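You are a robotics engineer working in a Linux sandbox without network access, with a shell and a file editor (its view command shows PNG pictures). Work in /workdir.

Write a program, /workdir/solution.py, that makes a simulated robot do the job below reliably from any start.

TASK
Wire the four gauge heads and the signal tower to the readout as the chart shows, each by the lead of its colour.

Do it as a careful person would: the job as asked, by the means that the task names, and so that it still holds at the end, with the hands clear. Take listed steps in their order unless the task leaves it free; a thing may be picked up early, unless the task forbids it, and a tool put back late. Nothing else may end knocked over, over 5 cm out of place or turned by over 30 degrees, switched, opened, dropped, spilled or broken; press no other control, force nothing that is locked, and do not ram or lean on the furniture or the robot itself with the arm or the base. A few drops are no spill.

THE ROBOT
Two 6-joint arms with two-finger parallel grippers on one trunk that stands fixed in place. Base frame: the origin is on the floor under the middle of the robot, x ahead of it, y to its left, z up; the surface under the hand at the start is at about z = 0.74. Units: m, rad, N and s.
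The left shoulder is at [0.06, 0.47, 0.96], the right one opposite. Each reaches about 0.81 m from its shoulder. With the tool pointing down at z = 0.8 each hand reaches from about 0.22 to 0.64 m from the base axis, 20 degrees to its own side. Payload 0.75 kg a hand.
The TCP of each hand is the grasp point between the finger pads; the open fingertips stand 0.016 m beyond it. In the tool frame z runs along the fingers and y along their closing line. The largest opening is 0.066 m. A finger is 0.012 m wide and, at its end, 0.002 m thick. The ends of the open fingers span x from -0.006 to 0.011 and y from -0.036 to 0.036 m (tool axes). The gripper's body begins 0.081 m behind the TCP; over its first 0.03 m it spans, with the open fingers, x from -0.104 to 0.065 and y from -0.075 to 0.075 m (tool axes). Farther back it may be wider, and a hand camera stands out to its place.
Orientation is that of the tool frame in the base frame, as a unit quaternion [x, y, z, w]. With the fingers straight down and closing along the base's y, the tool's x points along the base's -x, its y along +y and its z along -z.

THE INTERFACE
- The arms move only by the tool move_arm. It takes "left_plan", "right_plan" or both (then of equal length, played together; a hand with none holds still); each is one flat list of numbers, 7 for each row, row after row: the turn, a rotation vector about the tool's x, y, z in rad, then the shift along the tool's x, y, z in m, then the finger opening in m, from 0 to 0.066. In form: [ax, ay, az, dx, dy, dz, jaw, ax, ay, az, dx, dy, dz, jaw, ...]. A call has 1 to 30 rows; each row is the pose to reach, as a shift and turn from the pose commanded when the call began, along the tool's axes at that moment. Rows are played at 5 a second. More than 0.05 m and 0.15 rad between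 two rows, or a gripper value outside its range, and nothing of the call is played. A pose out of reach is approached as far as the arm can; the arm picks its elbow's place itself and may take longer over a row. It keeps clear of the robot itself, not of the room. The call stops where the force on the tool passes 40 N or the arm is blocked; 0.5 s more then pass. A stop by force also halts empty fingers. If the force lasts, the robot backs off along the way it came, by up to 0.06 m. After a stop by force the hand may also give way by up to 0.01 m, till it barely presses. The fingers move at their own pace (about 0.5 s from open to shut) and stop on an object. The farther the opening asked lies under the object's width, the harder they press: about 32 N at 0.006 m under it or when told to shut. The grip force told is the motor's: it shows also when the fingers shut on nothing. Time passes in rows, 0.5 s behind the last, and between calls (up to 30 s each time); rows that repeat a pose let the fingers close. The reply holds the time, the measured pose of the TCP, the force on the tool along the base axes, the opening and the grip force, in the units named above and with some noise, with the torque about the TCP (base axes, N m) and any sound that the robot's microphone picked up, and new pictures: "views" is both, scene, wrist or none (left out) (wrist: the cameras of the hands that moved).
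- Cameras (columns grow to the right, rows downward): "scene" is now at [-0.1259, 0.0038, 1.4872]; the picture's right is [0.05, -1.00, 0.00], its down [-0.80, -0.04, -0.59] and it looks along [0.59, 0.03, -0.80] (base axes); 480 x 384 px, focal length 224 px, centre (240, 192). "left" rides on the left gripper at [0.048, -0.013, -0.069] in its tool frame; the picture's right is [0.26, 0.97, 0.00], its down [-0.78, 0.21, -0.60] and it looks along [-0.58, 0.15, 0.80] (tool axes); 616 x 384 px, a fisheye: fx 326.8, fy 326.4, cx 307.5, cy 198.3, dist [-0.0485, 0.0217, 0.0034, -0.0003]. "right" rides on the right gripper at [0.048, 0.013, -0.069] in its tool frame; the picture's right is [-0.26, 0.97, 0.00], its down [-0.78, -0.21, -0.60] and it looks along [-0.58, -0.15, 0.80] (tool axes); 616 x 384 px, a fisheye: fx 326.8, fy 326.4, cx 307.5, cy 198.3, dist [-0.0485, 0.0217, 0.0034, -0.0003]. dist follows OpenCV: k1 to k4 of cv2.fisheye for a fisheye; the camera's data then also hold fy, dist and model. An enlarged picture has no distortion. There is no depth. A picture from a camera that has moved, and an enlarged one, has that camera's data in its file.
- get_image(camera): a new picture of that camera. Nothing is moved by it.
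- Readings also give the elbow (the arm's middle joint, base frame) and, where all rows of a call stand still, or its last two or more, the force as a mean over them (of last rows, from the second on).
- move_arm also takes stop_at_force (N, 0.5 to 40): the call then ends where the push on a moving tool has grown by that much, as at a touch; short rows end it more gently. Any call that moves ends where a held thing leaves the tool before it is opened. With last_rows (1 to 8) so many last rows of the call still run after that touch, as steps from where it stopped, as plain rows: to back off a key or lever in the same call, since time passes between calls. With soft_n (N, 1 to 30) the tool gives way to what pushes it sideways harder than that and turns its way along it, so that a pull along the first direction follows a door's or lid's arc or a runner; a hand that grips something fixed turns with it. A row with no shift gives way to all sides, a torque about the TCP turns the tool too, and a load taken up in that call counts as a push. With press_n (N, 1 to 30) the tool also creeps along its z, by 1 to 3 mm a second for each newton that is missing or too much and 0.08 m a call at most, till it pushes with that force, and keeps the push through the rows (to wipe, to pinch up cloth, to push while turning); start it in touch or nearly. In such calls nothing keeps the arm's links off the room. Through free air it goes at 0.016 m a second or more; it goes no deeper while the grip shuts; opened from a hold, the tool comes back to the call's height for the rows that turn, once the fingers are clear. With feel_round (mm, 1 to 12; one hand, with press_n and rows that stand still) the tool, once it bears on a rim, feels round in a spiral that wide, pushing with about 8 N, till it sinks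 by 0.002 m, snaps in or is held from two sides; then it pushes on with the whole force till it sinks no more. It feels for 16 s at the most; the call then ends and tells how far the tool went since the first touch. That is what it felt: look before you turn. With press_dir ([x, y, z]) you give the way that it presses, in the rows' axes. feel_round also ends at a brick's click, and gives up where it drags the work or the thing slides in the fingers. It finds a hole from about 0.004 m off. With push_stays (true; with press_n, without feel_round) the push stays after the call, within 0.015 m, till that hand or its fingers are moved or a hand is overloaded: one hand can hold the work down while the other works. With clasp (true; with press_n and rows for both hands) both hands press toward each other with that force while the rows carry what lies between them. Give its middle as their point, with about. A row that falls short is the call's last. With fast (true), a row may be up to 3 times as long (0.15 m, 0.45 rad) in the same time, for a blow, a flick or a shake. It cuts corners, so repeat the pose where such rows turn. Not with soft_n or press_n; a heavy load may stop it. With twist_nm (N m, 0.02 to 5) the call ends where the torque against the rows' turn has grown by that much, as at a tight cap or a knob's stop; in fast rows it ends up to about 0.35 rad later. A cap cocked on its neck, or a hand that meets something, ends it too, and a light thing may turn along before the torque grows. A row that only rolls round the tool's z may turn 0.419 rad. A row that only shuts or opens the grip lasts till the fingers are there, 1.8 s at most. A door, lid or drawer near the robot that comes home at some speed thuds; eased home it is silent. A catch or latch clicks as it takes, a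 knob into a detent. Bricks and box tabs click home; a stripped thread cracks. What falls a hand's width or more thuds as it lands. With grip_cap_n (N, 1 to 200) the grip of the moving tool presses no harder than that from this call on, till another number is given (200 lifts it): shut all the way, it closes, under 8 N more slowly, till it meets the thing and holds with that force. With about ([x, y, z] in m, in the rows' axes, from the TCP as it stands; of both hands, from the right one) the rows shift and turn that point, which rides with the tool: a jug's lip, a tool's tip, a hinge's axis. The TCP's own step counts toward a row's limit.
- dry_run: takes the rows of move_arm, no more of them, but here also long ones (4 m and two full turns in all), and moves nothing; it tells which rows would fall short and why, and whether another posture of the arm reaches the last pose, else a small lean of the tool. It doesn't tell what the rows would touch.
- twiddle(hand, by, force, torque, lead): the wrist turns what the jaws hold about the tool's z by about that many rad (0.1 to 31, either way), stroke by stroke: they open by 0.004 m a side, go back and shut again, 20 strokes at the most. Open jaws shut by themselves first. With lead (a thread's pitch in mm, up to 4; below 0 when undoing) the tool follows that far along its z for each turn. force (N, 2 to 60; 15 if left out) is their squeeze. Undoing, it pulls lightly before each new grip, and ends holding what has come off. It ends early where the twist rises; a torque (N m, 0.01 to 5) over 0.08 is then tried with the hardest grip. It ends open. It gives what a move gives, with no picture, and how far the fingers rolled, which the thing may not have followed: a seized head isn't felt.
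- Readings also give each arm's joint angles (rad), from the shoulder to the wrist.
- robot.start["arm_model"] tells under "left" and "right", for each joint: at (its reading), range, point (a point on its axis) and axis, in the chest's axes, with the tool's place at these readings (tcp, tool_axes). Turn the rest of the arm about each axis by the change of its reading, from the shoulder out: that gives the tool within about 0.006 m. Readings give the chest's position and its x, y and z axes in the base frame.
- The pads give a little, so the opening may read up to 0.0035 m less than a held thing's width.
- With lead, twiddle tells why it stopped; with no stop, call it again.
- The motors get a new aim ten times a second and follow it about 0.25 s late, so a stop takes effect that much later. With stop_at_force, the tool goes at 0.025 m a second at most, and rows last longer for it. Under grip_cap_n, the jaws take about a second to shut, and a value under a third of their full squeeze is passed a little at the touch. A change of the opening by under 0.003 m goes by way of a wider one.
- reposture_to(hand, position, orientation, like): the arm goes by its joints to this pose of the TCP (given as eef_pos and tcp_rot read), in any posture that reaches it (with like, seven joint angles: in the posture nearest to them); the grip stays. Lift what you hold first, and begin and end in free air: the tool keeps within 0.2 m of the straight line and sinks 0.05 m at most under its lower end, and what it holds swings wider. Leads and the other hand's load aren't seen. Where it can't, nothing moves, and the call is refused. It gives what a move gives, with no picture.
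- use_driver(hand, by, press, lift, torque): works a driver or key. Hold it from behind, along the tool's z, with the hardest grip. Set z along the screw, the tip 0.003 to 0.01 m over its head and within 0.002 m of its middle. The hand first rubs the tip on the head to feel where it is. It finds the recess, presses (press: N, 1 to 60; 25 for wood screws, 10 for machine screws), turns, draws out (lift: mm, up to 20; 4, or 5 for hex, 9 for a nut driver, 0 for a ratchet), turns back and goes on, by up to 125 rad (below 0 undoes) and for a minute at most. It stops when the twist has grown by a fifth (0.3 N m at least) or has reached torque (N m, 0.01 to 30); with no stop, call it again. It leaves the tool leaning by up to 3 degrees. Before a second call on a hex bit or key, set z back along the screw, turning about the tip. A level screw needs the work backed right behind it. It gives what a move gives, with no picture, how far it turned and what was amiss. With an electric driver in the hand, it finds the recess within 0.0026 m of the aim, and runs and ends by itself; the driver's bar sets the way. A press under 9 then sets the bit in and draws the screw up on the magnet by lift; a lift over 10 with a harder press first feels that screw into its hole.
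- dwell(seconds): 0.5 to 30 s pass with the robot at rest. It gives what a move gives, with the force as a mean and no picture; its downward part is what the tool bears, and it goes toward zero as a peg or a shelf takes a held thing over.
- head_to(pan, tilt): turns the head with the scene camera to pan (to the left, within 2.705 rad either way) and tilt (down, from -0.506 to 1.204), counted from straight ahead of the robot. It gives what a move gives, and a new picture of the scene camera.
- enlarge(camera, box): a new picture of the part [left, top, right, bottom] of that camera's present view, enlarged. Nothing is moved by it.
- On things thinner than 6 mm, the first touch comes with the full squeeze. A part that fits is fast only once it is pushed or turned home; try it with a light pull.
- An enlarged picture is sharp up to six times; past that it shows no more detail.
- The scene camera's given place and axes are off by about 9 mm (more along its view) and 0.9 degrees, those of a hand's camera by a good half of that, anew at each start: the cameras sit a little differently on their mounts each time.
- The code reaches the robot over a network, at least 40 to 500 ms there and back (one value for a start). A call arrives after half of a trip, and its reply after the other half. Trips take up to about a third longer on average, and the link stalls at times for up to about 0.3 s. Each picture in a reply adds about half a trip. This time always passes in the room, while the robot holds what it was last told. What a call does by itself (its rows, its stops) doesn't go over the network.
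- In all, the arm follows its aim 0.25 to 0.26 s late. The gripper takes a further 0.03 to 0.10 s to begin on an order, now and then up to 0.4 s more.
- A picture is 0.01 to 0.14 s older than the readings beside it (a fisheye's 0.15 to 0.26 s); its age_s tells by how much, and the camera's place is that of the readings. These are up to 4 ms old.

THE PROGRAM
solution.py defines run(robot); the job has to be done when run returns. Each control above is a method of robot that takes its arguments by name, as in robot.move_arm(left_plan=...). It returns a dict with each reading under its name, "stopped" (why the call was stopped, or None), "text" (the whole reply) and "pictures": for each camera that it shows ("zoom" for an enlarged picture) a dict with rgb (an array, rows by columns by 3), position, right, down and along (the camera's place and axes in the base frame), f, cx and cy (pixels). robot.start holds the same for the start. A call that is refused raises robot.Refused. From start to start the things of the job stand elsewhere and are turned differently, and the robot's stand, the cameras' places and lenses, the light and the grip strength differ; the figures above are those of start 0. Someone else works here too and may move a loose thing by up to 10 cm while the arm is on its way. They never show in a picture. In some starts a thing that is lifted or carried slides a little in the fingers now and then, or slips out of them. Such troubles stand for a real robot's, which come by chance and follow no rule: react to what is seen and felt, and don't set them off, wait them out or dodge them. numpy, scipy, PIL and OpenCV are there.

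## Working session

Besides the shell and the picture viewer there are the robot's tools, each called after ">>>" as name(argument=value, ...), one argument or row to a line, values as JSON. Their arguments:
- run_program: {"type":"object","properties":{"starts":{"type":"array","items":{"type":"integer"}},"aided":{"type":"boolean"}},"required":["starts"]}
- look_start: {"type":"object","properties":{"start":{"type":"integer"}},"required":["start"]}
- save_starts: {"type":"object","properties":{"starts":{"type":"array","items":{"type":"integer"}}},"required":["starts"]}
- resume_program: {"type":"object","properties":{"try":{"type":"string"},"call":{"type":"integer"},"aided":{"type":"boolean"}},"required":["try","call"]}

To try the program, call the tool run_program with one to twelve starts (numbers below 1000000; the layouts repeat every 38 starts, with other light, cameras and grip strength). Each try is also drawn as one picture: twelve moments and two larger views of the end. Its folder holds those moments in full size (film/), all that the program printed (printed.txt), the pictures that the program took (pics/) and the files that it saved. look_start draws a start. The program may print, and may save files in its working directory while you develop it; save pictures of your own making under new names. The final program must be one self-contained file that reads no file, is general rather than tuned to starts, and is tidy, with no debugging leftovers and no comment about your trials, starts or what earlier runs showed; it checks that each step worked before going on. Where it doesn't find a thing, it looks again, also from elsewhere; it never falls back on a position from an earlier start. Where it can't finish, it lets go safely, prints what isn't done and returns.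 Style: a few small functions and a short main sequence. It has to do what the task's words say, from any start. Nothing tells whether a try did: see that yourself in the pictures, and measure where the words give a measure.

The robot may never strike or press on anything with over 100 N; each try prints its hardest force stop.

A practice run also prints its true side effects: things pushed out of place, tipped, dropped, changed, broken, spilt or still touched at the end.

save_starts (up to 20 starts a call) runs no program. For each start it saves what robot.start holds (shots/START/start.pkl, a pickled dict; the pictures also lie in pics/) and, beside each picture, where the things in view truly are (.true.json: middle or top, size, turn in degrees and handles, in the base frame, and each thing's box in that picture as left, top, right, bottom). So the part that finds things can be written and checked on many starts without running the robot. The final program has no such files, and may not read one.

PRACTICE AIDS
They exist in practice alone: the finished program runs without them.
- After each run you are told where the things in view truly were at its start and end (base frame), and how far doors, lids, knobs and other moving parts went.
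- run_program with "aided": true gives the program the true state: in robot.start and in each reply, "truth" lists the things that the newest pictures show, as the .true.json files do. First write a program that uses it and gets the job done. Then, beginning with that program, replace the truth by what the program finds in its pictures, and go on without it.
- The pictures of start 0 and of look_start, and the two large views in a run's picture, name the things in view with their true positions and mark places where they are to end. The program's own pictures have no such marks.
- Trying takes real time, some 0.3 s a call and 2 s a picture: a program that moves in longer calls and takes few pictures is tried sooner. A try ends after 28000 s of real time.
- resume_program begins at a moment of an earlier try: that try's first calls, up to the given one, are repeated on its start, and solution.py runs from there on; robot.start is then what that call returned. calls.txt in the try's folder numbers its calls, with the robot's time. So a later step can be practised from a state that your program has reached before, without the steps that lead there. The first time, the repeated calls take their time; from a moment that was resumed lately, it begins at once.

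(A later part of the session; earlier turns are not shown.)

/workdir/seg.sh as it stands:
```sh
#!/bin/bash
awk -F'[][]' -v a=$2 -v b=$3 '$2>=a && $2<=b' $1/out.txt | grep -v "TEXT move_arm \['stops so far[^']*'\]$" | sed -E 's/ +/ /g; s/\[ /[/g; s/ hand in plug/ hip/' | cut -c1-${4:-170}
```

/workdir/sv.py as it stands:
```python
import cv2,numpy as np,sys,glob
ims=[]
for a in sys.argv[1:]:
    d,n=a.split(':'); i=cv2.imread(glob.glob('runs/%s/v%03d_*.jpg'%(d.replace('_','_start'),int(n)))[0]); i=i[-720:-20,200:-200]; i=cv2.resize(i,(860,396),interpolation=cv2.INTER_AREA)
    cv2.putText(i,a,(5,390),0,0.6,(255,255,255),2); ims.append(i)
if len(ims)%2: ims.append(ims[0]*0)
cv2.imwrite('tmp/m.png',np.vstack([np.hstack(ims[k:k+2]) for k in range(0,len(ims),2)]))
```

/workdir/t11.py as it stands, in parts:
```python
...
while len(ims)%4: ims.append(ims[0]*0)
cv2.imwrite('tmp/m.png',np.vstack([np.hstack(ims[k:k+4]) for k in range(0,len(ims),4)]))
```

>>> run_program(
  starts=[8,10,11,18,19,20,21,22],
)

```text
start 8: the program ran to its end; ended at 932 s after 715 calls; force stops 3, the hardest at 43 N; side effects: none; picture: runs/023_start8/film.png
truly, at the start (base frame, m): blue lead middle [0.272, -0.139, 0.743]; blue plug middle [0.272, -0.003, 0.747], turned 166.0 degrees; blue plug middle [0.315, -0.01, 0.747], turned 2.0 degrees; yellow lead middle [0.35, 0.224, 0.743]; yellow plug middle [0.404, 0.099, 0.747], turned 38.0 degrees; yellow plug middle [0.441, 0.122, 0.747], turned -150.0 degrees; green lead middle [0.328, -0.4, 0.743]; green plug middle [0.309, -0.266, 0.747], turned 179.0 degrees; green plug middle [0.351, -0.266, 0.747], turned 6.0 degrees; red lead middle [0.423, -0.123, 0.743]; red plug middle [0.43, 0.013, 0.747],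 turned 162.0 degrees; red plug middle [0.473, 0.004, 0.747], turned 161.0 degrees; black lead middle [0.401, -0.449, 0.743]; black plug middle [0.388, -0.313, 0.747], turned 138.0 degrees; black plug middle [0.433, -0.317, 0.747], turned 2.0 degrees; bore head middle [0.545, 0.126, 0.797], turned -64.0 degrees
truly, at the end (base frame, m): blue lead middle [0.479, 0.104, 0.758]; blue plug middle [0.651, 0.217, 0.77], turned -86.0 degrees; blue plug middle [0.523, -0.045, 0.77], turned -100.0 degrees; yellow lead middle [0.38, 0.028, 0.752]; yellow plug middle [0.525, 0.002, 0.77], turned 89.0 degrees; yellow plug middle [0.493, 0.101, 0.77], turned 112.0 degrees; green lead middle [0.387, -0.244, 0.756]; green plug middle [0.522, -0.137, 0.77], turned -90.0 degrees; green plug middle [0.474, -0.288, 0.77], turned 146.0 degrees; red lead middle [0.409, -0.232, 0.761]; red plug middle [0.523, -0.091, 0.77], turned -95.0 degrees; red plug middle [0.409, -0.387, 0.769], turned 75.0 degrees; black lead middle [0.477, -0.332, 0.824]; black plug middle [0.522, -0.183, 0.77], turned 90.0 degrees; black plug middle [0.595, -0.414, 0.77], turned 96.0 degrees; flatness head middle [0.466, -0.395, 0.81], turned -97.0 degrees
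Looking again: the left arm fell short (stopped in row 3 (left hand): the force on the tool passed its limit at 40 N (the readings are from after the stop); the commanded pose is now the measured one).
Looking again: the right arm fell short (stopped in row 3 (right hand): the force on the tool passed its limit at 43 N (the readings are from after the stop); the commanded pose is now the measured one).
Looking again: the right arm fell short (stopped in row 21 (right hand): the force on the tool passed its limit at 40 N (the readings are from after the stop); the commanded pose is now the measured one).
Looking again: the right arm fell short (stopped in row 3 (right hand): the arm was blocked (hand on something outside); the commanded pose is now the measured one).
Looking again: the socket for the green plug is not where it was.
Looking again: the yellow plug did not find its socket.

start 10: the program ran to its end; ended at 995 s after 666 calls; force stops 0; side effects: none; picture: runs/023_start10/film.png
truly, at the start (base frame, m): blue lead middle [0.344, 0.013, 0.743]; blue plug middle [0.288, 0.138, 0.747], turned 160.0 degrees; blue plug middle [0.331, 0.147, 0.747], turned 16.0 degrees; yellow lead middle [0.347, 0.36, 0.743]; yellow plug middle [0.379, 0.227, 0.747], turned 27.0 degrees; yellow plug middle [0.419, 0.244, 0.747], turned -160.0 degrees; green lead middle [0.356, -0.321, 0.743]; green plug middle [0.308, -0.194, 0.747], turned -173.0 degrees; green plug middle [0.351, -0.185, 0.747], turned 25.0 degrees; red lead middle [0.427, -0.024, 0.744]; red plug middle [0.428, 0.108, 0.747], turned 169.0 degrees; red plug middle [0.476, 0.107, 0.747], turned 165.0 degrees; black lead middle [0.44, -0.318, 0.743]; black plug middle [0.438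, -0.182, 0.747], turned 151.0 degrees; black plug middle [0.481, -0.189, 0.747], turned -3.0 degrees; bore head middle [0.568, 0.228, 0.797], turned -103.0 degrees
truly, at the end (base frame, m): blue lead middle [0.382, 0.18, 0.756]; blue plug middle [0.464, 0.353, 0.77], turned -87.0 degrees; blue plug middle [0.514, 0.051, 0.77], turned -87.0 degrees; yellow lead middle [0.38, 0.167, 0.752]; yellow plug middle [0.506, 0.097, 0.77], turned 98.0 degrees; yellow plug middle [0.512, 0.241, 0.77], turned 77.0 degrees; green lead middle [0.428, -0.171, 0.758]; green plug middle [0.53, -0.039, 0.77], turned -79.0 degrees; green plug middle [0.533, -0.182, 0.77], turned -94.0 degrees; red lead middle [0.432, -0.151, 0.762]; red plug middle [0.522, 0.006, 0.77], turned -64.0 degrees; red plug middle [0.473, -0.296, 0.77], turned 87.0 degrees; black lead middle [0.521, -0.253, 0.813]; black plug middle [0.538, -0.084, 0.77], turned -79.0 degrees; black plug middle [0.643, -0.344, 0.77], turned 82.0 degrees; thickness head middle [0.52, 0.367, 0.815], turned -75.0 degrees
Looking again: the black plug sits badly between the fingers.
Looking again: something holds the green plug back.
Looking again: the right arm fell short (stopped in row 10 (right hand): the held thing left the tool; the commanded pose is now the measured one).

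start 11: the program ran to its end; ended at 722 s after 582 calls; force stops 0; side effects: none; picture: runs/023_start11/film.png
truly, at the start (base frame, m): blue lead middle [0.411, 0.091, 0.743]; blue plug middle [0.345, 0.21, 0.747], turned -165.0 degrees; blue plug middle [0.386, 0.225, 0.747], turned 31.0 degrees; yellow lead middle [0.51, 0.511, 0.743]; yellow plug middle [0.455, 0.386, 0.747], turned -9.0 degrees; yellow plug middle [0.497, 0.375, 0.747], turned 163.0 degrees; green lead middle [0.44, -0.261, 0.744]; green plug middle [0.369, -0.157, 0.747], turned 23.0 degrees; green plug middle [0.399, -0.123, 0.747], turned 20.0 degrees; red lead middle [0.51, 0.138, 0.743]; red plug middle [0.473, 0.269, 0.747], turned -179.0 degrees; red plug middle [0.516, 0.274, 0.747], turned 180.0 degrees; black lead middle [0.475, -0.249, 0.745]; black plug middle [0.456, -0.115, 0.747], turned 173.0 degrees; black plug middle [0.504, -0.114, 0.747], turned 178.0 degrees; gauge readout middle [0.623, 0.113, 0.8], turned -95.0 degrees
truly, at the end (base frame, m): blue lead middle [0.471, 0.336, 0.757]; blue plug middle [0.593, 0.476, 0.771], turned 87.0 degrees; blue plug middle [0.554, 0.165, 0.77], turned 90.0 degrees; yellow lead middle [0.455, 0.292, 0.752]; yellow plug middle [0.558, 0.21, 0.77], turned -93.0 degrees; yellow plug middle [0.6, 0.303, 0.77], turned 90.0 degrees; green lead middle [0.471, -0.062, 0.755]; green plug middle [0.547, 0.073, 0.77], turned 89.0 degrees; green plug middle [0.562, -0.07, 0.77], turned 80.0 degrees; red lead middle [0.489, -0.042, 0.765]; red plug middle [0.551, 0.119, 0.77], turned 89.0 degrees; red plug middle [0.562, -0.197, 0.77], turned -98.0 degrees; black lead middle [0.526, -0.146, 0.764]; black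 plug middle [0.544, 0.027, 0.77], turned 86.0 degrees
Looking again: the green plug did not find its socket.

start 18: the program ran to its end; ended at 1140 s after 959 calls; force stops 0; side effects: none; picture: runs/023_start18/film.png
truly, at the start (base frame, m): blue lead middle [0.335, 0.05, 0.744]; blue plug middle [0.311, 0.184, 0.747], turned 5.0 degrees; blue plug middle [0.357, 0.184, 0.747], turned -180.0 degrees; yellow lead middle [0.504, 0.42, 0.743]; yellow plug middle [0.451, 0.294, 0.747], turned -9.0 degrees; yellow plug middle [0.493, 0.284, 0.747], turned 163.0 degrees; green lead middle [0.26, -0.373, 0.743]; green plug middle [0.288, -0.24, 0.747], turned -21.0 degrees; green plug middle [0.329, -0.256, 0.747], turned -21.0 degrees; red lead middle [0.325, -0.019, 0.745]; red plug middle [0.387, 0.104, 0.747], turned 146.0 degrees; red plug middle [0.424, 0.071, 0.748], turned 154.0 degrees; black lead middle [0.437, -0.288, 0.743]; black plug middle [0.414, -0.154, 0.747], turned 175.0 degrees; black plug middle [0.458, -0.154, 0.747], turned 6.0 degrees; gauge readout middle [0.569, 0.018, 0.8], turned -91.0 degrees
truly, at the end (base frame, m): blue lead middle [0.487, 0.154, 0.768]; blue plug middle [0.497, 0.064, 0.77], turned -92.0 degrees; blue plug middle [0.593, 0.343, 0.77], turned -83.0 degrees; yellow lead middle [0.493, 0.238, 0.769]; yellow plug middle [0.497, 0.111, 0.769], turned -102.0 degrees; yellow plug middle [0.555, 0.208, 0.77], turned 97.0 degrees; green lead middle [0.369, -0.099, 0.751]; green plug middle [0.496, -0.027, 0.77], turned -84.0 degrees; green plug middle [0.5, -0.181, 0.77], turned -93.0 degrees; red lead middle [0.458, -0.101, 0.771]; red plug middle [0.497, 0.019, 0.77], turned 91.0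 degrees; red plug middle [0.521, -0.287, 0.77], turned -91.0 degrees; black lead middle [0.485, -0.241, 0.764]; black plug middle [0.495, -0.073, 0.77], turned 85.0 degrees
Looking again: the right arm fell short (stopped in row 3 (right hand): the arm was blocked (hand on something outside); the commanded pose is now the measured one).
Looking again: the fingers do not hold the red plug.
Looking again: the socket for the yellow plug is not where it was.
Looking again: the yellow plug is held too near its pin.
Looking again: the socket for the yellow plug is not where it was.
Looking again: the socket for the yellow plug is not where it was.
Looking again: the socket for the yellow plug is not where it was.
Looking again: the socket for the yellow plug is not where it was.
Looking again: the socket for the yellow plug is not where it was.

start 19: the program ran to its end; ended at 1596 s after 1098 calls; force stops 0; side effects: none; picture: runs/023_start19/film.png
truly, at the start (base frame, m): blue lead middle [0.302, -0.028, 0.743]; blue plug middle [0.294, 0.108, 0.747], turned 169.0 degrees; blue plug middle [0.338, 0.103, 0.747], turned 5.0 degrees; yellow lead middle [0.478, 0.371, 0.743]; yellow plug middle [0.397, 0.261, 0.747], turned -21.0 degrees; yellow plug middle [0.436, 0.241, 0.747], turned 150.0 degrees; green lead middle [0.331, -0.341, 0.743]; green plug middle [0.305, -0.208, 0.747], turned 177.0 degrees; green plug middle [0.349, -0.206, 0.747], turned 7.0 degrees; red lead middle [0.409, -0.031, 0.743]; red plug middle [0.387, 0.103, 0.747], turned 175.0 degrees; red plug middle [0.431, 0.103, 0.747], turned 173.0 degrees; black lead middle [0.455, -0.3, 0.743]; black plug middle [0.443, -0.172, 0.747], turned -174.0 degrees; black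 plug middle [0.486, -0.165, 0.747], turned 11.0 degrees; flatness head middle [0.546, -0.309, 0.81], turned -88.0 degrees
truly, at the end (base frame, m): blue lead middle [0.37, 0.16, 0.763]; blue plug middle [0.466, 0.303, 0.771], turned -60.0 degrees; blue plug middle [0.483, 0.054, 0.77], turned -92.0 degrees; yellow lead middle [0.442, 0.258, 0.754]; yellow plug middle [0.483, 0.101, 0.77], turned -92.0 degrees; yellow plug middle [0.466, 0.224, 0.77], turned -103.0 degrees; green lead middle [0.451, -0.171, 0.754]; green plug middle [0.52, -0.196, 0.77], turned -146.0 degrees; green plug middle [0.482, -0.038, 0.77], turned 87.0 degrees; red lead middle [0.406, -0.141, 0.753]; red plug middle [0.481, 0.008, 0.77], turned -86.0 degrees; red plug middle [0.462, -0.288, 0.77], turned 60.0 degrees; black lead middle [0.51, -0.232, 0.786]; black plug middle [0.48, -0.084, 0.77], turned 87.0 degrees; thickness head middle [0.516, 0.336, 0.815], turned -57.0 degrees; flatness head middle [0.515, -0.313, 0.81], turned -114.0 degrees
Looking again: the right arm fell short (stopped in row 3 (right hand): the arm was blocked (hand on something outside); the commanded pose is now the measured one).
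Looking again: the black plug is held too near its pin.
Looking again: the black plug did not click.
Looking again: the fingers missed the black cable.
Looking again: something holds the red plug back.
Looking again: the red plug is not where it was.
Looking again: the red plug did not click.
Looking again: the socket for the yellow plug is not where it was.
Looking again: the fingers do not hold the yellow plug.
Looking again: the socket for the yellow plug is not where it was.
Looking again: the left hand did not arrive.
Looking again: the socket for the yellow plug is not where it was.

start 20: the program ran to its end; ended at 885 s after 580 calls; force stops 0; side effects: none; picture: runs/023_start20/film.png
truly, at the start (base frame, m): blue lead middle [0.313, -0.002, 0.744]; blue plug middle [0.298, 0.139, 0.747], turned 15.0 degrees; blue plug middle [0.341, 0.124, 0.747], turned 2.0 degrees; yellow lead middle [0.459, 0.293, 0.743]; yellow plug middle [0.425, 0.168, 0.747], turned -17.0 degrees; yellow plug middle [0.465, 0.154, 0.747], turned 159.0 degrees; green lead middle [0.307, -0.466, 0.744]; green plug middle [0.263, -0.322, 0.747], turned 167.0 degrees; green plug middle [0.308, -0.349, 0.747], turned 21.0 degrees; red lead middle [0.36, -0.086, 0.744]; red plug middle [0.384, 0.046, 0.747], turned 159.0 degrees; red plug middle [0.427, 0.034, 0.747], turned 153.0 degrees; black lead middle [0.384, -0.446, 0.746]; black plug middle [0.423, -0.319, 0.747], turned -19.0 degrees; black plug middle [0.459, -0.339, 0.748], turned 154.0 degrees; flatness head middle [0.56, -0.405, 0.81], turned -90.0 degrees
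truly, at the end (base frame, m): blue lead middle [0.444, 0.048, 0.76]; blue plug middle [0.512, -0.036, 0.77], turned -90.0 degrees; blue plug middle [0.506, 0.241, 0.77], turned -70.0 degrees; yellow lead middle [0.427, 0.005, 0.768]; yellow plug middle [0.512, 0.01, 0.77], turned 89.0 degrees; yellow plug middle [0.518, 0.122, 0.77], turned 99.0 degrees; green lead middle [0.377, -0.204, 0.752]; green plug middle [0.511, -0.128, 0.77], turned -92.0 degrees; green plug middle [0.502, -0.288, 0.77], turned -99.0 degrees; red lead middle [0.439, -0.182, 0.763]; red plug middle [0.488, -0.382, 0.77], turned 72.0 degrees; red plug middle [0.511, -0.082, 0.77], turned -92.0 degrees; black lead middle [0.486, -0.347, 0.756]; black plug middle [0.51, -0.174, 0.77], turned -91.0 degrees; black plug middle [0.649, -0.438, 0.77], turned 107.0 degrees; flatness head middle [0.544, -0.398, 0.81], turned -105.0 degrees
Looking again: a head in the way does not give.
Looking again: a head in the way does not give.
Looking again: a head in the way does not give.
Looking again: a head in the way does not give.

start 21: the program ran to its end; ended at 1847 s after 1226 calls; force stops 1, the hardest at 40 N; side effects: none; picture: runs/023_start21/film.png
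truly, at the start (base frame, m): blue lead middle [0.334, -0.123, 0.743]; blue plug middle [0.288, -0.002, 0.747], turned -158.0 degrees; blue plug middle [0.328, 0.016, 0.747], turned 27.0 degrees; yellow lead middle [0.372, 0.287, 0.743]; yellow plug middle [0.381, 0.151, 0.747], turned 18.0 degrees; yellow plug middle [0.424, 0.161, 0.747], turned -170.0 degrees; green lead middle [0.3, -0.403, 0.743]; green plug middle [0.285, -0.267, 0.747], turned 172.0 degrees; green plug middle [0.329, -0.27, 0.747], turned 3.0 degrees; red lead middle [0.455, -0.081, 0.743]; red plug middle [0.38, 0.033, 0.747], turned -166.0 degrees; red plug middle [0.42, 0.051, 0.747], turned -164.0 degrees; black lead middle [0.489, -0.312, 0.743]; black plug middle [0.42, -0.195, 0.747], turned -161.0 degrees; black plug middle [0.46, -0.179, 0.747], turned -167.0 degrees; bore head middle [0.53, 0.175, 0.797], turned -104.0 degrees
truly, at the end (base frame, m): blue lead middle [0.432, 0.169, 0.759]; blue plug middle [0.524, 0.014, 0.77], turned 84.0 degrees; blue plug middle [0.442, 0.306, 0.77], turned -101.0 degrees; yellow lead middle [0.374, 0.123, 0.751]; yellow plug middle [0.529, 0.06, 0.77], turned -103.0 degrees; yellow plug middle [0.474, 0.189, 0.77], turned -104.0 degrees; green lead middle [0.472, -0.2, 0.765]; green plug middle [0.532, -0.236, 0.77], turned 90.0 degrees; green plug middle [0.518, -0.078, 0.77], turned 76.0 degrees; red lead middle [0.404, -0.204, 0.754]; red plug middle [0.521, -0.033, 0.77], turned -88.0 degrees; red plug middle [0.386, -0.341, 0.771], turned -65.0 degrees; black lead middle [0.444, -0.329, 0.76]; black plug middle [0.62, -0.34, 0.769], turned -80.0 degrees; black plug middle [0.339, -0.266, 0.748], turned -78.0 degrees; flatness head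 middle [0.438, -0.316, 0.811], turned -63.0 degrees
Looking again: a head in the way does not give.
Looking again: the right hand did not arrive.
Looking again: the black plug is held too near its pin.
Looking again: the blue plug did not click.
Looking again: the blue plug did not click.
Looking again: out of the left arm's reach.
Looking again: the blue plug did not click.
Looking again: the socket for the red plug is not where it was.
Looking again: the black plug is not where it was.
Looking again: the right hand did not arrive.
Looking again: the right hand did not arrive.
Looking again: the right arm fell short (stopped in row 21 (right hand): the held thing left the tool; the commanded pose is now the measured one).
Looking again: the black plug sits badly between the fingers.
Looking again: the right hand did not arrive.
Looking again: the black plug is held too near its pin.
Not done: the black lead is plugged in at 1 of its 2 ends.

start 22: the program ran to its end; ended at 3106 s after 1794 calls; force stops 2, the hardest at 46 N; side effects: none; picture: runs/023_start22/film.png
truly, at the start (base frame, m): blue lead middle [0.256, -0.135, 0.743]; blue plug middle [0.231, -0.013, 0.747], turned -178.0 degrees; blue plug middle [0.275, -0.01, 0.747], turned 9.0 degrees; yellow lead middle [0.404, 0.345, 0.743]; yellow plug middle [0.392, 0.209, 0.747], turned 10.0 degrees; yellow plug middle [0.435, 0.212, 0.747], turned -178.0 degrees; green lead middle [0.292, -0.368, 0.743]; green plug middle [0.258, -0.236, 0.747], turned 170.0 degrees; green plug middle [0.302, -0.232, 0.747], turned 14.0 degrees; red lead middle [0.386, -0.104, 0.743]; red plug middle [0.382, 0.011, 0.747], turned -162.0 degrees; red plug middle [0.423, 0.026, 0.747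], turned -167.0 degrees; black lead middle [0.381, -0.343, 0.743]; black plug middle [0.342, -0.212, 0.747], turned 14.0 degrees; black plug middle [0.386, -0.206, 0.747], turned -175.0 degrees; runout head middle [0.488, -0.242, 0.787], turned -96.0 degrees
truly, at the end (base frame, m): blue lead middle [0.292, 0.044, 0.748]; blue plug middle [0.315, 0.219, 0.748], turned 151.0 degrees; blue plug middle [0.452, 0.01, 0.77], turned -82.0 degrees; yellow lead middle [0.422, 0.198, 0.754]; yellow plug middle [0.445, 0.057, 0.77], turned -86.0 degrees; yellow plug middle [0.469, 0.195, 0.77], turned -95.0 degrees; green lead middle [0.342, -0.19, 0.76]; green plug middle [0.463, -0.081, 0.77], turned -82.0 degrees; green plug middle [0.431, -0.236, 0.77], turned 88.0 degrees; red lead middle [0.388, -0.186, 0.767]; red plug middle [0.457, -0.036, 0.77], turned 97.0 degrees; red plug middle [0.439, -0.334, 0.77], turned 76.0 degrees; black lead middle [0.434, -0.304, 0.756]; black plug middle [0.468, -0.127, 0.77], turned -74.0 degrees; black plug middle [0.598, -0.393, 0.77], turned 111.0 degrees; flatness head middle [0.493, -0.353, 0.81], turned -109.0 degrees
Looking again: the right arm fell short (stopped in row 1 (right hand): the force on the tool passed its limit at 40 N (the readings are from after the stop); the commanded pose is now the measured one).
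Looking again: the socket for the yellow plug is not where it was.
Looking again: the socket for the yellow plug is not where it was.
Looking again: the socket for the blue plug is not where it was.
Looking again: the socket for the blue plug is not where it was.
Looking again: the socket for the blue plug is not where it was.
Looking again: the socket for the blue plug is not where it was.
Looking again: the socket for the blue plug is not where it was.
Looking again: the socket for the blue plug is not where it was.
Looking again: the socket for the blue plug is not where it was.
Looking again: the left arm fell short (stopped in row 10 (left hand): the force on the tool passed its limit at 46 N (the readings are from after the stop); the commanded pose is now the measured one).
Looking again: the socket for the blue plug is not where it was.
Not done: the blue lead is plugged in at 1 of its 2 ends.
```

```bash
cd /workdir; cat > sh.sh <<'E'
#!/bin/bash
# shoves and their results
for d in "$@"; do echo "== $d $(grep SURVEY $d/out.txt | tail -1 | cut -d' ' -f3-)"; grep -E 'SHOVE|HEADS|push [0-9]|MOVE' $d/out.txt | sed -E 's/ 7[67]0\.0//g; s/ r-?0\.0//g; s/ t-?0\.0//g; s/ +/ /g; s/\.[0-9]\b//g' | awk '$2=="SHOVE"{print; s=1} $2=="MOVE"{s=0} /push/&&s{l=$0; n++} $2=="HEADS"&&s{print "   ",n,l; print "   ",$0; s=0; n=0}'; done
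E
chmod +x sh.sh; ./sh.sh runs/023_*
```

```text
== runs/023_start10 v156_survey.jpg done 10 plugs 0 t 1277
[66] SHOVE black (635 -330 y-13) -> (652 -352 y8) touch (633 -339 y-13 r48) (-9 4 -0 y-90 r20) [27 -6] 13 N
    13 [83] go r 2 (659 -343 763 y-118 r13 t-49) err [-0 4. 2] F [-20, 2, 2] 0 push 12
    [98] HEADS black (659 -340 y-7) [26. 6];
== runs/023_start11 v153_survey.jpg done 10 plugs 0 t 979
[64] SHOVE black (691 -244 y1) -> (702 -260 y19) touch (691 -254 y1 r32) (-9 4 -0 y-90 r20) [19. -6] 11 N
    11 [79] go r 2 (708 -256 762 y-99 r16 t-33) err [-2 -5 -7] F [-22, -1, 2] 0 push 9
    [94] HEADS black (706 -257 y14) [13 12];
== runs/023_start18 v179_survey.jpg done 10 plugs 0 t 1603
[66] SHOVE black (651 -329 y-4) -> (662 -351 y18) touch (649 -348 y-4 r48) (-9 4 -0 y-90 r20) [ 25 -11] 10 N
    10 [80] go r 2 (668 -354 763 y-109 r13 t-49) err [ 0 -16 -0] F [-16, -0, 3] 0 push 8
    [95] HEADS black (665 -344 y11) [13 16];
[95] SHOVE red (534 -299 y-2) -> (540 -306 y16) touch (611 -347 y87) (-9 4 -0 y-90 r35) [10 25] 14 N
    13 [112] go r 2 (612 -337 y-2 r35) err [ 5 -8. 0] F [-3, -17, 0] 0 push 15
    [125] HEADS red (534 -300 y-2) [0 0]; black (665 -344 y11) [13 16];
[125] SHOVE red (534 -300 y-2) -> (527 -284 y-22) touch (622 -337 y177 r-48) (-9 -4 0 y90) [-28. 1] 18 N
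    16 [145] go r 2 (603 -333 763 y-92 t-48) err [ 1 -12 -7. ] F [25, -6, 4] 0 push 18
    [157] HEADS red (527 -285 y-18) [10 15]; black (665 -344 y11) [13 16];
[157] SHOVE red (527 -285 y-18) -> (536 -291 y7) touch (572 -346 y71) (-9 4 -0 y-90 r35) [22 28] 20 N
    17 [178] go r 2 (589 -318 y-18 r35) err [ 17 -14 15] F [-6, -15, 1] 0 push 18
    [190] HEADS red (531 -287 y-2) [13 0]; black (665 -344 y11) [13 16];
[190] SHOVE red (531 -287 y-2) -> (547 -291 y8) touch (529 -321 y-2) (-9 -4 -0 y90 r-35) [19 6. ] 25 N
    11 [205] go r 2 (546 -319 y87 r-35) err [-5 20 1] F [-25, -2, 2] 0 push 14
    [217] HEADS red (541 -288 y-0) [15. 2]; black (665 -344 y11) [13 16];
== runs/023_start19 v192_survey.jpg done 9 plugs 1 t 2282
[66] SHOVE red (497 -313 y2) -> (474 -288 y-19) touch (587 -326 y-177 r-40) (-9 4 -0 y-90 r10) [-34 11. ] 21 N
    13 [83] go r 2 (587 -327 757 y98 r7 t40) err [ 1 -9. 3] F [29, -14, 6] 0 push 23
    [96] HEADS red (492 -310 y-6) [6 8];
[96] SHOVE black (622 -302 y-17) -> (642 -315 y1) touch (616 -320 y-17 r48) (-12 4 0 y-90 r-10) [28. 1] 14 N
    8 [108] go r 2 (633 -312 763 y-99 r-6 t-48) err [ 9 -33 -0] F [-15, -5, -0] 0 push 12
    [123] HEADS red (492 -310 y-6) [6 8]; black (645 -328 y7) [25 25];
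[123] SHOVE red (492 -310 y-6) -> (494 -312 y2) touch (566 -362 y84) (-9 4 -0 y-90 r35) [ 5 10] 16 N
    14 [141] go r 2 (567 -352 y-6 r35) err [ 7 -6 3] F [-4, -14, 0] 0 push 16
    [153] HEADS red (493 -310 y-3) [5 5]; black (645 -328 y7) [25 25];
[153] SHOVE red (493 -310 y-3) -> (498 -302 y-12) touch (495 -276 y-3) (-9 4 -0 y-90 r35) [11 3] 16 N
    8 [166] go r 2 (505 -268 y-93 r35) err [-5 12 1] F [-17, -1, 2] 0 push 10
    [179] HEADS red (495 -306 y-7) [ 2 10. ]; black (645 -328 y7) [25 25];
[179] SHOVE red (495 -306 y-7) -> (497 -309 y0) touch (568 -361 y82) (-9 4 -0 y-90 r35) [ 5 10] 16 N
    15 [198] go r 2 (569 -351 y-7 r35) err [ 6 -5 2] F [-6, -16, 1] 0 push 18
    [210] HEADS red (496 -307 y-4) [1 6]; black (645 -328 y7) [25 25];
[210] SHOVE red (496 -307 y-4) -> (494 -317 y3) touch (509 -264 y-94 r24) (-9 4 -0 y-90 r20) [ -5. -10] 16 N
    10 [224] go r 2 (509 -273 761 y167 r18 t-25) err [-3 4 -6. ] F [7, 15, 1] 0 push 12
    [237] HEADS red (494 -312 y-0) [3 2]; black (645 -328 y7) [25 25];
[237] SHOVE red (494 -312 y-0) -> (482 -301 y-14) touch (583 -312 y179 r-40) (-9 4 -0 y-90 r10) [-20. 0] 22 N
    16 [257] go r 2 (570 -316 757 y96 r7 t40) err [ 1 -23 -0] F [29, -10, 8] 0 push 26
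    [269] HEADS red (484 -304 y-16) [16 19. ]; black (645 -328 y8) [25 25];
[269] SHOVE red (484 -304 y-16) -> (464 -306 y-15) touch (579 -297 y163 r-48) (-9 -4 -0 y90 r-20) [-20. -1] 26 N
    12 [285] go r 2 (561 -296 763 y-91 r-13 t-49) err [ 1 -9 -7] F [24, -2, -2] 0 push 16
    [297] HEADS red (469 -301 y-22) [32 24]; black (645 -328 y8) [25 25];
== runs/023_start20 v102_survey.jpg done 10 plugs 0 t 1305
[70] SHOVE red (520 -402 y0) -> (506 -381 y-18) touch (609 -435 y-179 r-48) (-9 4 0 y-90) [-26 9] 19 N
    21 [95] go r 2 (592 -428 756 y90 t48) err [ -3 -16 0] F [22, -21, 10] 0 push 26
    [107] HEADS red (506 -384 y-14) [17 15];
[107] SHOVE black (629 -417 y1) -> (654 -432 y20) touch (629 -408 y1 r40) (-9 -4 -0 y90 r-10) [28. 0] 14 N
    0 [95] go r 2 (592 -428 756 y90 t48) err [ -3 -16 0] F [22, -21, 10] 0 push 26
    [125] HEADS red (506 -384 y-14) [17 15]; black (628 -414 y0) [2 0];
[125] SHOVE black (628 -414 y0) -> (661 -432 y24) touch (628 -395 y0 r48) (-9 -4 -0 y90 r-10) [36. 0] 17 N
    1 [130] go r 2 (626 -398 756 y82 r-6 t48) err [ -9 -12 4] F [-32, -4, 17] 0 push 2
    [144] HEADS red (506 -384 y-14) [17 15]; black (629 -415 y0) [2. 0];
[144] SHOVE black (629 -415 y0) -> (662 -433 y24) touch (629 -396 y0 r48) (-9 -4 -0 y90 r-10) [36. 0] 21 N
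    0 [130] go r 2 (626 -398 756 y82 r-6 t48) err [ -9 -12 4] F [-32, -4, 17] 0 push 2
    [162] HEADS red (506 -384 y-14) [17 15]; black (629 -415 y0) [2. 0];
[162] SHOVE black (629 -415 y0) -> (662 -433 y24) touch (629 -396 y0 r48) (-9 -4 -0 y90 r-10) [36. 0] 25 N
    1 [167] go r 2 (626 -399 756 y82 r-6 t48) err [ -5 -12 3] F [-30, -4, 14] 0 push 2
    [181] HEADS red (506 -384 y-14) [17 15]; black (633 -416 y2) [4 1];
[181] SHOVE black (633 -416 y2) -> (659 -428 y18) touch (633 -416 y2 r48) (-9 -4 -0 y90 r-20) [28. 1] 30 N
    11 [196] go r 2 (659 -418 756 y77 r-13 t49) err [ 0 -5 2] F [-21, -0, 3] 0 push 12
    [211] HEADS red (506 -384 y-14) [17 15]; black (662 -418 y7) [32 6];
[211] SHOVE black (662 -418 y7) -> (668 -427 y17) touch (664 -437 y7 r32) (-9 4 -0 y-90 r20) [11 -2] 20 N
    5 [220] go r 2 (673 -436 762 y-93 r16 t-33) err [ -4 -10 0] F [-20, 0, 5] 0 push 4
    [235] HEADS red (506 -384 y-14) [17 15]; black (667 -429 y16) [35 16. ];
== runs/023_start21 v213_survey.jpg done 9 plugs 1 t 2531
[68] SHOVE black (600 -337 y-8) -> (630 -350 y15) touch (598 -356 y-8 r48) (-9 -4 0 y90) [35 7] 14 N
    12 [84] go r 2 (623 -350 756 y81 t48) err [ 4 -19 2] F [-20, -6, 3] 0 push 8
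    [94] HEADS black (626 -342 y10) [27. 18];
[94] SHOVE red (479 -349 y-3) -> (447 -331 y-8) touch (567 -371 y176 r-24) (-9 4 -0 y-90 r20) [-33 14] 22 N
    14 [112] go r 2 (554 -369 758 y95 r18 t25) err [ 4 -1 8] F [31, -11, 2] 0 push 20
    [121] HEADS red (469 -346 y-7) [10 4. ]; black (626 -342 y10) [27. 18];
[121] SHOVE red (469 -346 y-7) -> (470 -335 y-15) touch (473 -391 y82) (-9 4 -0 y-90 r35) [-2 11] 16 N
    6 [131] go r 2 (466 -381 y-7 r35) err [-3 4 -2] F [0, -7, -1] 0 push 7
    [141] HEADS red (473 -334 y-16) [ 9 13]; black (626 -342 y10) [27. 18];
[141] SHOVE red (473 -334 y-16) -> (448 -346 y7) touch (568 -327 y163 r-48) (-9 -4 -0 y90 r-20) [-34 10] 24 N
    16 [161] go r 2 (536 -314 763 y-91 r-13 t-49) err [ 0 -3 -3] F [24, -5, -2] 0 push 15
    [171] HEADS red (440 -322 y-19) [43 16. ]; black (626 -342 y10) [27. 18];
[777] SHOVE green (537 -246 y4) -> (541 -237 y-4) touch (535 -212 y4 r-8) (-9 -4 -0 y90 r-35) [11. 4] 13 N
    7 [788] go r 2 (544 -211 760 y99 r-34 t-9) err [-7 12. 2] F [-15, -4, 0] 0 push 10
    [798] HEADS green (539 -243 y1) [1 3. ]; red (462 -289 771 y-53) [43 50]; black (626 -342 y10) [27. 18];
[798] SHOVE green (539 -243 y1) -> (543 -235 y-7) touch (538 -209 y1) (-9 -4 -0 y90 r-35) [11 4] 13 N
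    6 [808] go r 2 (546 -210 y91 r-35) err [-5 11 1] F [-14, -3, 2] 0 push 10
    [818] HEADS green (540 -240 y-1) [3 5]; red (462 -289 771 y-53) [43 50]; black (626 -342 y10) [27. 18];
== runs/023_start22 v597_survey.jpg done 9 plugs 1 t 2836
[61] SHOVE red (465 -352 y0) -> (450 -331 y-18) touch (554 -385 y-179 r-48) (-9 -4 -0 y90 r-10) [-26 9] 19 N
    16 [81] go r 2 (532 -372 763 y-81 r-6 t-48) err [ -3 -12 -2] F [21, -13, 0] 0 push 20
    [91] HEADS red (451 -335 y-18) [16 19];
[91] SHOVE black (581 -361 y5) -> (608 -371 y21) touch (581 -361 y5 r48) (-9 -4 -0 y90 r-20) [27 2] 15 N
    12 [107] go r 2 (608 -361 756 y80 r-13 t49) err [-1 -2 1. ] F [-21, -1, 4] 0 push 10
    [117] HEADS red (451 -335 y-18) [16 19]; black (609 -362 y9) [26 4];
[117] SHOVE black (609 -362 y9) -> (611 -375 y19) touch (614 -331 y-80 r8) (-9 -4 -0 y90 r-20) [ 2. -11] 10 N
    15 [136] go r 2 (610 -340 759 y6 r-19 t8) err [-0 -7 -2] F [-7, 11, 4] 0 push 13
    [149] HEADS red (451 -335 y-18) [16 19]; black (610 -383 y21) [27 15];
== runs/023_start8 v168_survey.jpg done 10 plugs 0 t 1501
[64] SHOVE blue (645 204 y26) -> (662 219 y9) touch (630 235 y26 r-16) (-9 -4 -0 y90 r-20) [27 3] 20 N
    13 [81] go l 2 (646 232 761 y122 r-19 t-17) err [ 6 11 4. ] F [-26, 2, 2] 0 push 19
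    [94] HEADS blue (664 229 y9) [25 16];
[94] SHOVE red (464 -395 y2) -> (435 -373 y-14) touch (553 -392 y-177 r-48) (-9 4 -0 y-90 r10) [-34 11. ] 21 N
    0 [81] go l 2 (646 232 761 y122 r-19 t-17) err [ 6 11 4. ] F [-26, 2, 2] 0 push 19
    [109] HEADS blue (664 229 y9) [25 16];
[109] SHOVE red (464 -395 y2) -> (435 -373 y-14) touch (553 -392 y-177 r-48) (-9 4 -0 y-90 r10) [-34 11. ] 21 N
    0 [81] go l 2 (646 232 761 y122 r-19 t-17) err [ 6 11 4. ] F [-26, 2, 2] 0 push 19
    [122] HEADS blue (664 229 y9) [25 16];
[122] SHOVE red (464 -395 y2) -> (435 -373 y-14) touch (553 -392 y-177 r-48) (-9 4 -0 y-90 r10) [-34 11. ] 21 N
    11 [137] go r 2 (556 -393 756 y99 r6 t48) err [ -0 -21 3. ] F [19, -17, 3] 0 push 18
    [150] HEADS blue (664 229 y9) [25 16]; red (457 -389 y-2) [7 4];
[150] SHOVE black (587 -393 y-11) -> (615 -407 y13) touch (583 -412 y-11 r56) (-9 -4 0 y90) [35 5] 14 N
    12 [166] go r 2 (609 -408 756 y79 t56) err [ 4 -19 3] F [-15, -5, 0] 0 push 12
    [178] HEADS blue (664 229 y9) [25 17. ]; red (457 -389 y-2) [7 4]; black (616 -401 y6) [30 17];
[178] SHOVE red (457 -389 y-2) -> (432 -374 y-7) touch (545 -409 y178 r-32) (-9 4 -0 y-90 r20) [-26. 10] 26 N
    15 [197] go r 2 (521 -402 757 y98 r16 t33) err [-2 -4 -4] F [26, -10, 0] 0 push 20
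    [209] HEADS blue (664 229 y9) [25 16]; red (431 -381 y-6) [34 8]; black (616 -401 y6) [30 17];
```

```bash
cd /workdir && cat > ev.py <<'E'
# python3 ev.py 'regex' kind runs... : montage of the last picture of that kind before each matching line
import sys,re,cv2,numpy as np
pat,kind=sys.argv[1:3]; ims=[]
for d in sys.argv[3:]:
    last=None;n=0
    for l in open(d+'/out.txt'):
        m=re.search(r' %s\d? (v\d+_\w+\.jpg).* f (\S+)'%kind,l)
        if m: last=m
        if re.search(pat,l) and last and n<4:
            n+=1; i=cv2.resize(cv2.imread(d+'/'+last[1]),(300,300),interpolation=cv2.INTER_AREA)
            cv2.putText(i,'%s %s %s f%s'%(d.split('start')[1],l.split()[0],last[1][:4],last[2]),(3,16),0,.55,(0,255,255),2); ims.append(i)
ims=ims[:20]
while len(ims)%5: ims.append(ims[0]*0)
cv2.imwrite('tmp/m.png',np.vstack([np.hstack(ims[k:k+5]) for k in range(0,len(ims),5)]))
E
python3 ev.py 'socket for the' ring runs/023_* runs/020_start18
```

```text
(no output)
```

View /workdir/tmp/m.png

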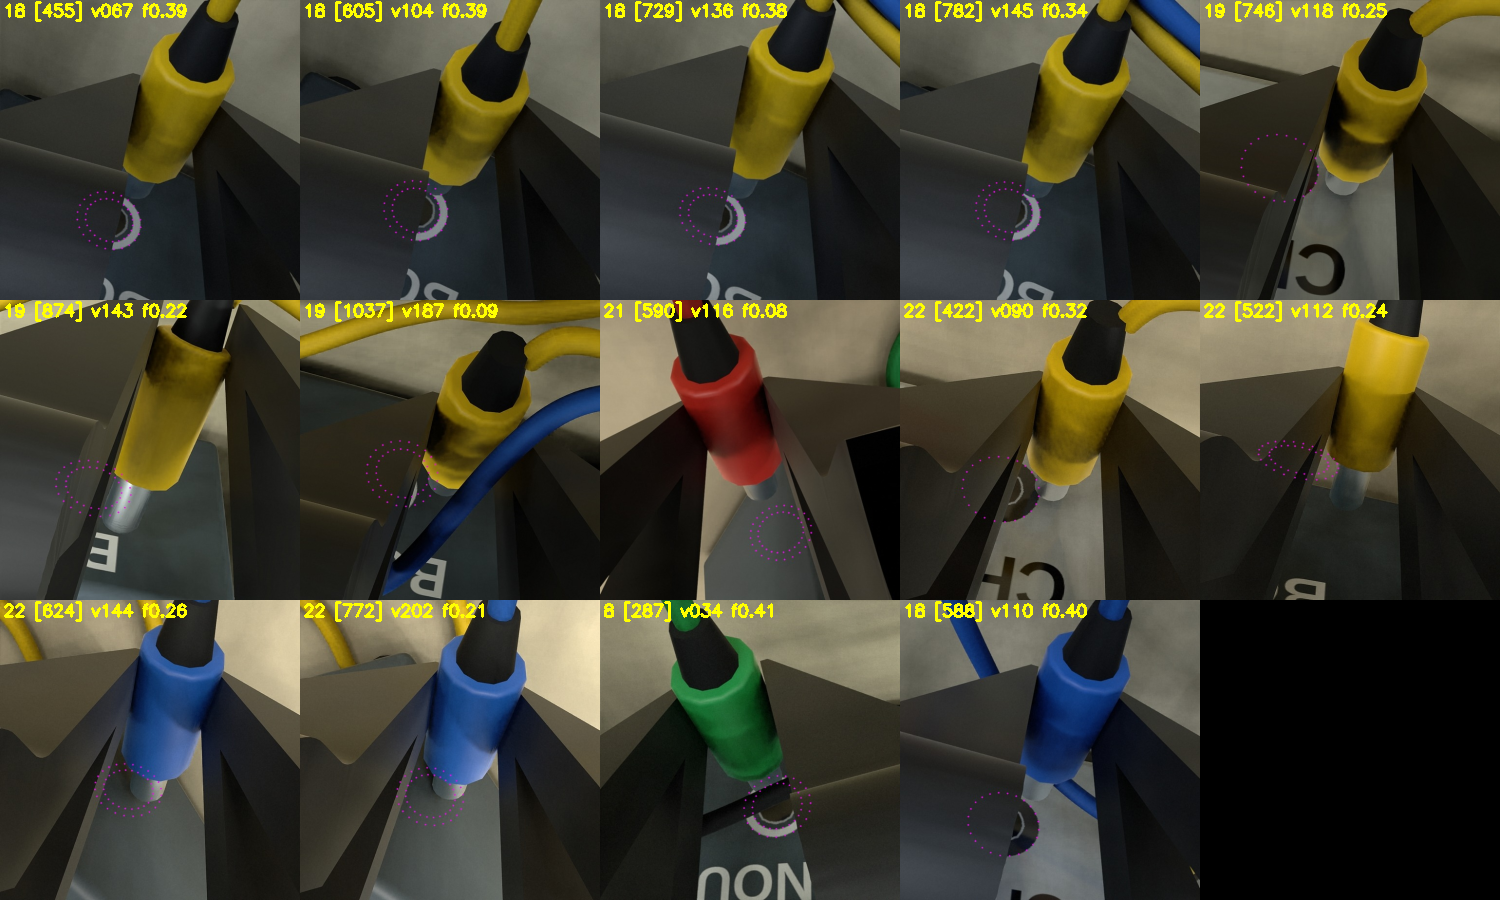

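```bash
cd /workdir && cat > mv.sh <<'E'
#!/bin/bash
# one line per move
grep -E 'SURVEY|MOVE|HOME|SHOVE|ENTER False|PRINT' $1/out.txt | sed -E 's/ +/ /g' | awk '$2=="SURVEY"{printf "\n%s %s d%s p%s",$1,substr($3,1,4),$5,$7} $2=="MOVE"{printf " %s %s %s %s,%s>%s,%s %s c%s t%s",substr($3,1,1),$4,$18,int(substr($5,2)),int($6),int(substr($19,2)),int($20),$23,$(NF-4),$NF} $2=="SHOVE"{printf " shove %s",$3} $2=="ENTER"{printf " miss"} $2=="HOME"{printf " %s/%s",$12,$13} $2=="PRINT"{$1=$2=$3=$4=""; printf " !%s",substr($0,5,60)} END{print ""}'
E
chmod +x mv.sh; ./mv.sh runs/023_start21; grep SOCKETS runs/023_start22/out.txt | cut -c1-400; grep '  search' runs/023_start22/out.txt | head -12 | cut -c1-200
```

```text
[68] v005 d0 p10 shove black
[94] v006 d0 p10 shove red !a head in the way does not give.
[121] v007 d0 p10 shove red
[141] v008 d0 p10 shove red
[171] v009 d0 p10 r black connect 410,-181>626,-342 r40.0 c2.9 t0.00 !the right hand did not arrive.
[194] v013 d0 p10 r black connect 424,-185>520,-139 r0.0 c4.3 t0.01 !the black plug is held too near its pin.
[222] v021 d0 p10 l yellow connect 427,145>487,182 r0.0 c0.4 t0.01 True/1
[251] v029 d1 p9 l yellow connect 384,136>522,45 r0.0 c1.4 t0.01 True/2
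[281] v037 d2 p8 r blue connect 323,23>521,0 r0.0 c0.8 t0.00 False/1 !the blue plug did not click.
[312] v045 d2 p8 r blue connect 283,6>521,0 r0.0 c2.6 t0.01 False/1 !the blue plug did not click.
[343] v053 d2 p8 r blue hand_over 330,25>370,120 r0.0 c3.3 t0.00
[365] v057 d2 p8 l blue connect 371,115>457,301 r0.0 c1.4 t0.00 !out of the left arm's reach.
[390] v061 d2 p8 l blue connect 375,110>457,301 r0.0 c4.2 t0.00 True/3
[421] v069 d3 p6 l blue connect 265,6>521,0 r0.0 c4.0 t0.04 False/3 !the blue plug did not click.
[456] v077 d3 p7 l blue connect 274,0>536,8 r0.0 c4.8 t0.01 True/2
[486] v085 d4 p6 r green connect 326,-259>527,-83 r0.0 c1.1 t0.00 True/2
[516] v093 d5 p5 r green connect 248,-262>546,-237 r-8.0 c2.4 t0.05 True/1
[545] v101 d6 p2 r red connect 374,41>532,-37 r0.0 c2.4 t0.14 True/1
[574] v109 d7 p2 r red connect 415,57>440,-322 r0.0 c4.5 t0.25 !the socket for the red plug is not where it was.
[605] v117 d7 p2 r red connect 430,47>462,-287 r0.0 c3.6 t0.06 miss miss miss miss miss True/3
[678] v148 d8 p0 r black connect 485,-230>523,-128 r0.0 c4.8 t0.05 !the black plug is not where it was.
[704] v150 d8 p0 r black hand_over 459,-177>400,-120 r0.0 c5.8 t0.12 !the right hand did not arrive.
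[741] v154 d8 p1 r black hand_over 442,-196>370,-330 r-8.0 c9.2 t0.18
[777] v159 d7 p2 shove green
[798] v160 d7 p2 shove green
[818] v161 d7 p2 r black connect 478,-170>523,-128 r0.0 c10.0 t0.22 !the right hand did not arrive.
[864] v165 d7 p2 r black connect 486,-132>523,-128 r0.0 c6.5 t0.00 !the right arm fell short (stopped in row 21 (right hand): th
[907] v169 d7 p2 r black connect 507,-126>523,-128 r0.0 c6.9 t0.00 !the black plug sits badly between the fingers.
[955] v175 d7 p1 r black hand_over 484,-124>370,-120 r8.0 c6.6 t0.01 !the right hand did not arrive.
[1000] v179 d7 p2 r black connect 485,-127>524,-129 r0.0 c8.2 t0.00 !the black plug is held too near its pin.
[1050] v188 d7 p2 r black tug 453,-176>367,-200 r0.0 c5.7 t0.00
[1092] v189 d7 p3 r green hand_over 375,-386>280,-240 r0.0 c5.2 t0.02
[1114] v194 d7 p3 r green connect 280,-235>540,-240 r-24.0 c2.2 t0.04 True/1
[1145] v202 d8 p1 r black connect 369,-324>626,-342 r40.0 c9.3 t0.00 True/2
[1183] v212 d9 p0 r black tug 416,-199>328,-182 r0.0 c10.7 t0.45
[1213] v213 d9 p1 r black tug 356,-217>282,-268 r16.0 c11.2 t0.47 !the black lead is plugged in at 1 of its 2 ends.
[54] SOCKETS [('blue', 'tall', '(424.0 320.6 770.0 y37.2 r0.0 t-0.0)'), ('yellow', 'low', '(477.4 196.3 770.0 y-6.7 r0.0 t-0.0)'), ('yellow', 'tall', '(455.9 60.3 770.0 y7.4 r0.0 t-0.0)'), ('blue', 'tall', '(461.8 14.7 770.0 y7.4 r0.0 t-0.0)'), ('red', 'tall', '(467.7 -30.9 770.0 y7.4 r0.0 t-0.0)'), ('green', 'tall', '(473.6 -76.5 770.0 y7.4 r0.0 t-0.0)'), ('black', 'tall', '(479.5 -122.2 770.0 y7
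[53]   search v001_search.jpg [(2, 'tower', '(581.6 -362.3 770.0 y5.5 r0.0 t-0.0)')]
[148]   search v007_search.jpg [(2, 'tower', '(610.5 -383.3 770.0 y21.2 r0.0 t-0.0)')]
[642]   search v146_search.jpg []
[644]   search v147_search.jpg []
[646]   search v148_search.jpg []
[648]   search v149_search.jpg []
[650]   search v150_search.jpg []
[652]   search v151_search.jpg []
[654]   search v152_search.jpg []
[656]   search v153_search.jpg []
[658]   search v154_search.jpg []
[660]   search v155_search.jpg []
```

```bash
cd /workdir && python3 sv.py 023_21:5 023_21:9 023_21:13 023_21:21 023_21:77 023_21:159;  ./seg.sh runs/023_start21 171 182 150 | grep -v -E 'plug v|SURVEY|HEADS'; ./seg.sh runs/023_start21 289 300 150
```

```text
[171] MOVE right black (410.5 -181.7 747.3 y117.4 r0.0 t-0.0) grip (-21.0 0.0 -4.4 y-0.0 r0.0 t15.0) connect (626.3 -342.3 770.0 y10.2 r40.0 t-0.0) co
[172] go r 21 (420.2 -200.3 787.9 y117.4 r0.0 t15.0) err [1.7 2.9 3.5] F [0.7, -0.1, 1.4] 0.0289 
[173] go r 1 (420.2 -200.3 773.0 y117.4 r0.0 t15.0) err [-0.9 0.6 0.5] F [-0.1, 0.8, 1.9] 0.0289 
[175] go r 1 (417.3 -197.9 759.5 y117.3 r0.0 t15.0) err [-0.2 0.6 -0.2] F [0.8, -0.2, 2.2] 0.0289 
[177] go r 1 (417.3 -197.8 750.5 y117.2 r0.0 t15.0) err [-0.3 1.1 0.4] F [0.8, 0.1, 1.3] 0.0289 
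[178] go r 1 (417.3 -197.8 741.5 y117.2 r0.0 t15.0) err [0.8 1. 1. ] F [-2.8, -1.1, 1.0] 0.0289 
[180] go r 2 (417.3 -197.8 781.5 y117.2 r0.0 t15.0) err [0.9 -7.1 -8.7] F [1.1, -2.4, -5.1] 0.0137 
[182] go r 28 (580.7 -345.6 763.8 y12.1 r39.9 t19.0) err [-6.5 33.8 11.7] F [-13.3, 4.2, 12.5] 0.014 
[182] PRINT Looking again: the right hand did not arrive.
[290] go r 3 (328.1 9.1 781.2 y113.6 r0.0 t23.0) err [-0.7 -5.3 -12.1] F [1.2, 1.1, -1.7] 0.0137 
[291] plug v040_blue.jpg (320.5 21.8 773.9 y112.5 r0.9 t-0.2) d (-0.8 -0.8 0.8 y-1.0 r0.0 t1.2) f 0.73 hip (-19.3 0.5 -4.8 y1.0 r0.0 t21.8)
[292] go r 20 (475.5 -0.2 765.2 y0.7 r0.0 t21.8) err [-1.8 -1.9 -2.7] F [-4.0, -5.6, 2.0] 0.0137 
[293] plug v041_blue.jpg (492.9 -2.5 767.3 y0.4 r-0.6 t-0.2) d (-0.1 0.2 0.1 y0.7 r-0.0 t0.1) f 0.69 hip (-19.2 0.5 -4.8 y0.4 r0.0 t21.7)
[293] ring1 v042_ring.jpg (522.5 0.0 770.0 y-0.5 r0.0 t-0.0) d (0.7 1.0 0.0 y-0.1 r0.0 t-0.0) f 0.74
[294] go r 1 (479.4 0.9 765.2 y-0.1 r0.0 t21.7) err [-2.7 0.6 0.7] F [-2.9, -4.3, 1.4] 0.0137 
[295] plug v043_blue.jpg (495.8 0.9 770.6 y-0.4 r-0.0 t-0.6) d (-0.1 0.2 0.0 y0.3 r0.0 t-0.1) f 0.69 hip (-19.1 0.4 -4.9 y0.1 r0.0 t21.8)
[295] ring1 v044_ring.jpg (522.9 -0.4 769.5 y-0.3 r0.0 t-0.0) d (0.4 -0.4 -0.5 y0.2 r0.0 t-0.0) f 0.83
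[296] go r 1 (483.8 0.2 764.6 y-0.2 r0.0 t21.8) err [-0.4 0.1 0.7] F [-4.9, -6.2, 1.1] 0.0137 
[297] go r 1 (487.8 0.2 764.9 y-0.2 r0.0 t21.8) err [-0.6 0.1 0.5] F [-5.2, -5.7, 0.1] 0.0137 
[298] go r 6 (498.8 0.1 764.9 y-0.2 r0.0 t21.8) err [-3.4 0.7 -0.1] F [-8.7, -10.9, 3.2] 0.0137 
[298] ENTER True (-8.4 0.5 -0.0 y-0.6 r0.1 t-0.7)
[299] go r 2 (503.8 0.8 764.9 y-0.8 r0.1 t21.1) err [6.7 0.5 26.5] F [-14.5, -8.8, -1.9] 0.0137 push 7
[299] HOME blue 1 right (6.6 0.6 26.6 y-1.7 r1.7 t-0.2) False 1 [-14.5, -8.8, -1.9]
[300] go r 3 (476.8 0.3 764.6 y-0.2 r0.0 t21.8) err [-1. 0.9 -5.2] F [4.3, 6.4, -2.3] 0.0137 
[300] PRINT Looking again: the blue plug did not click.
```

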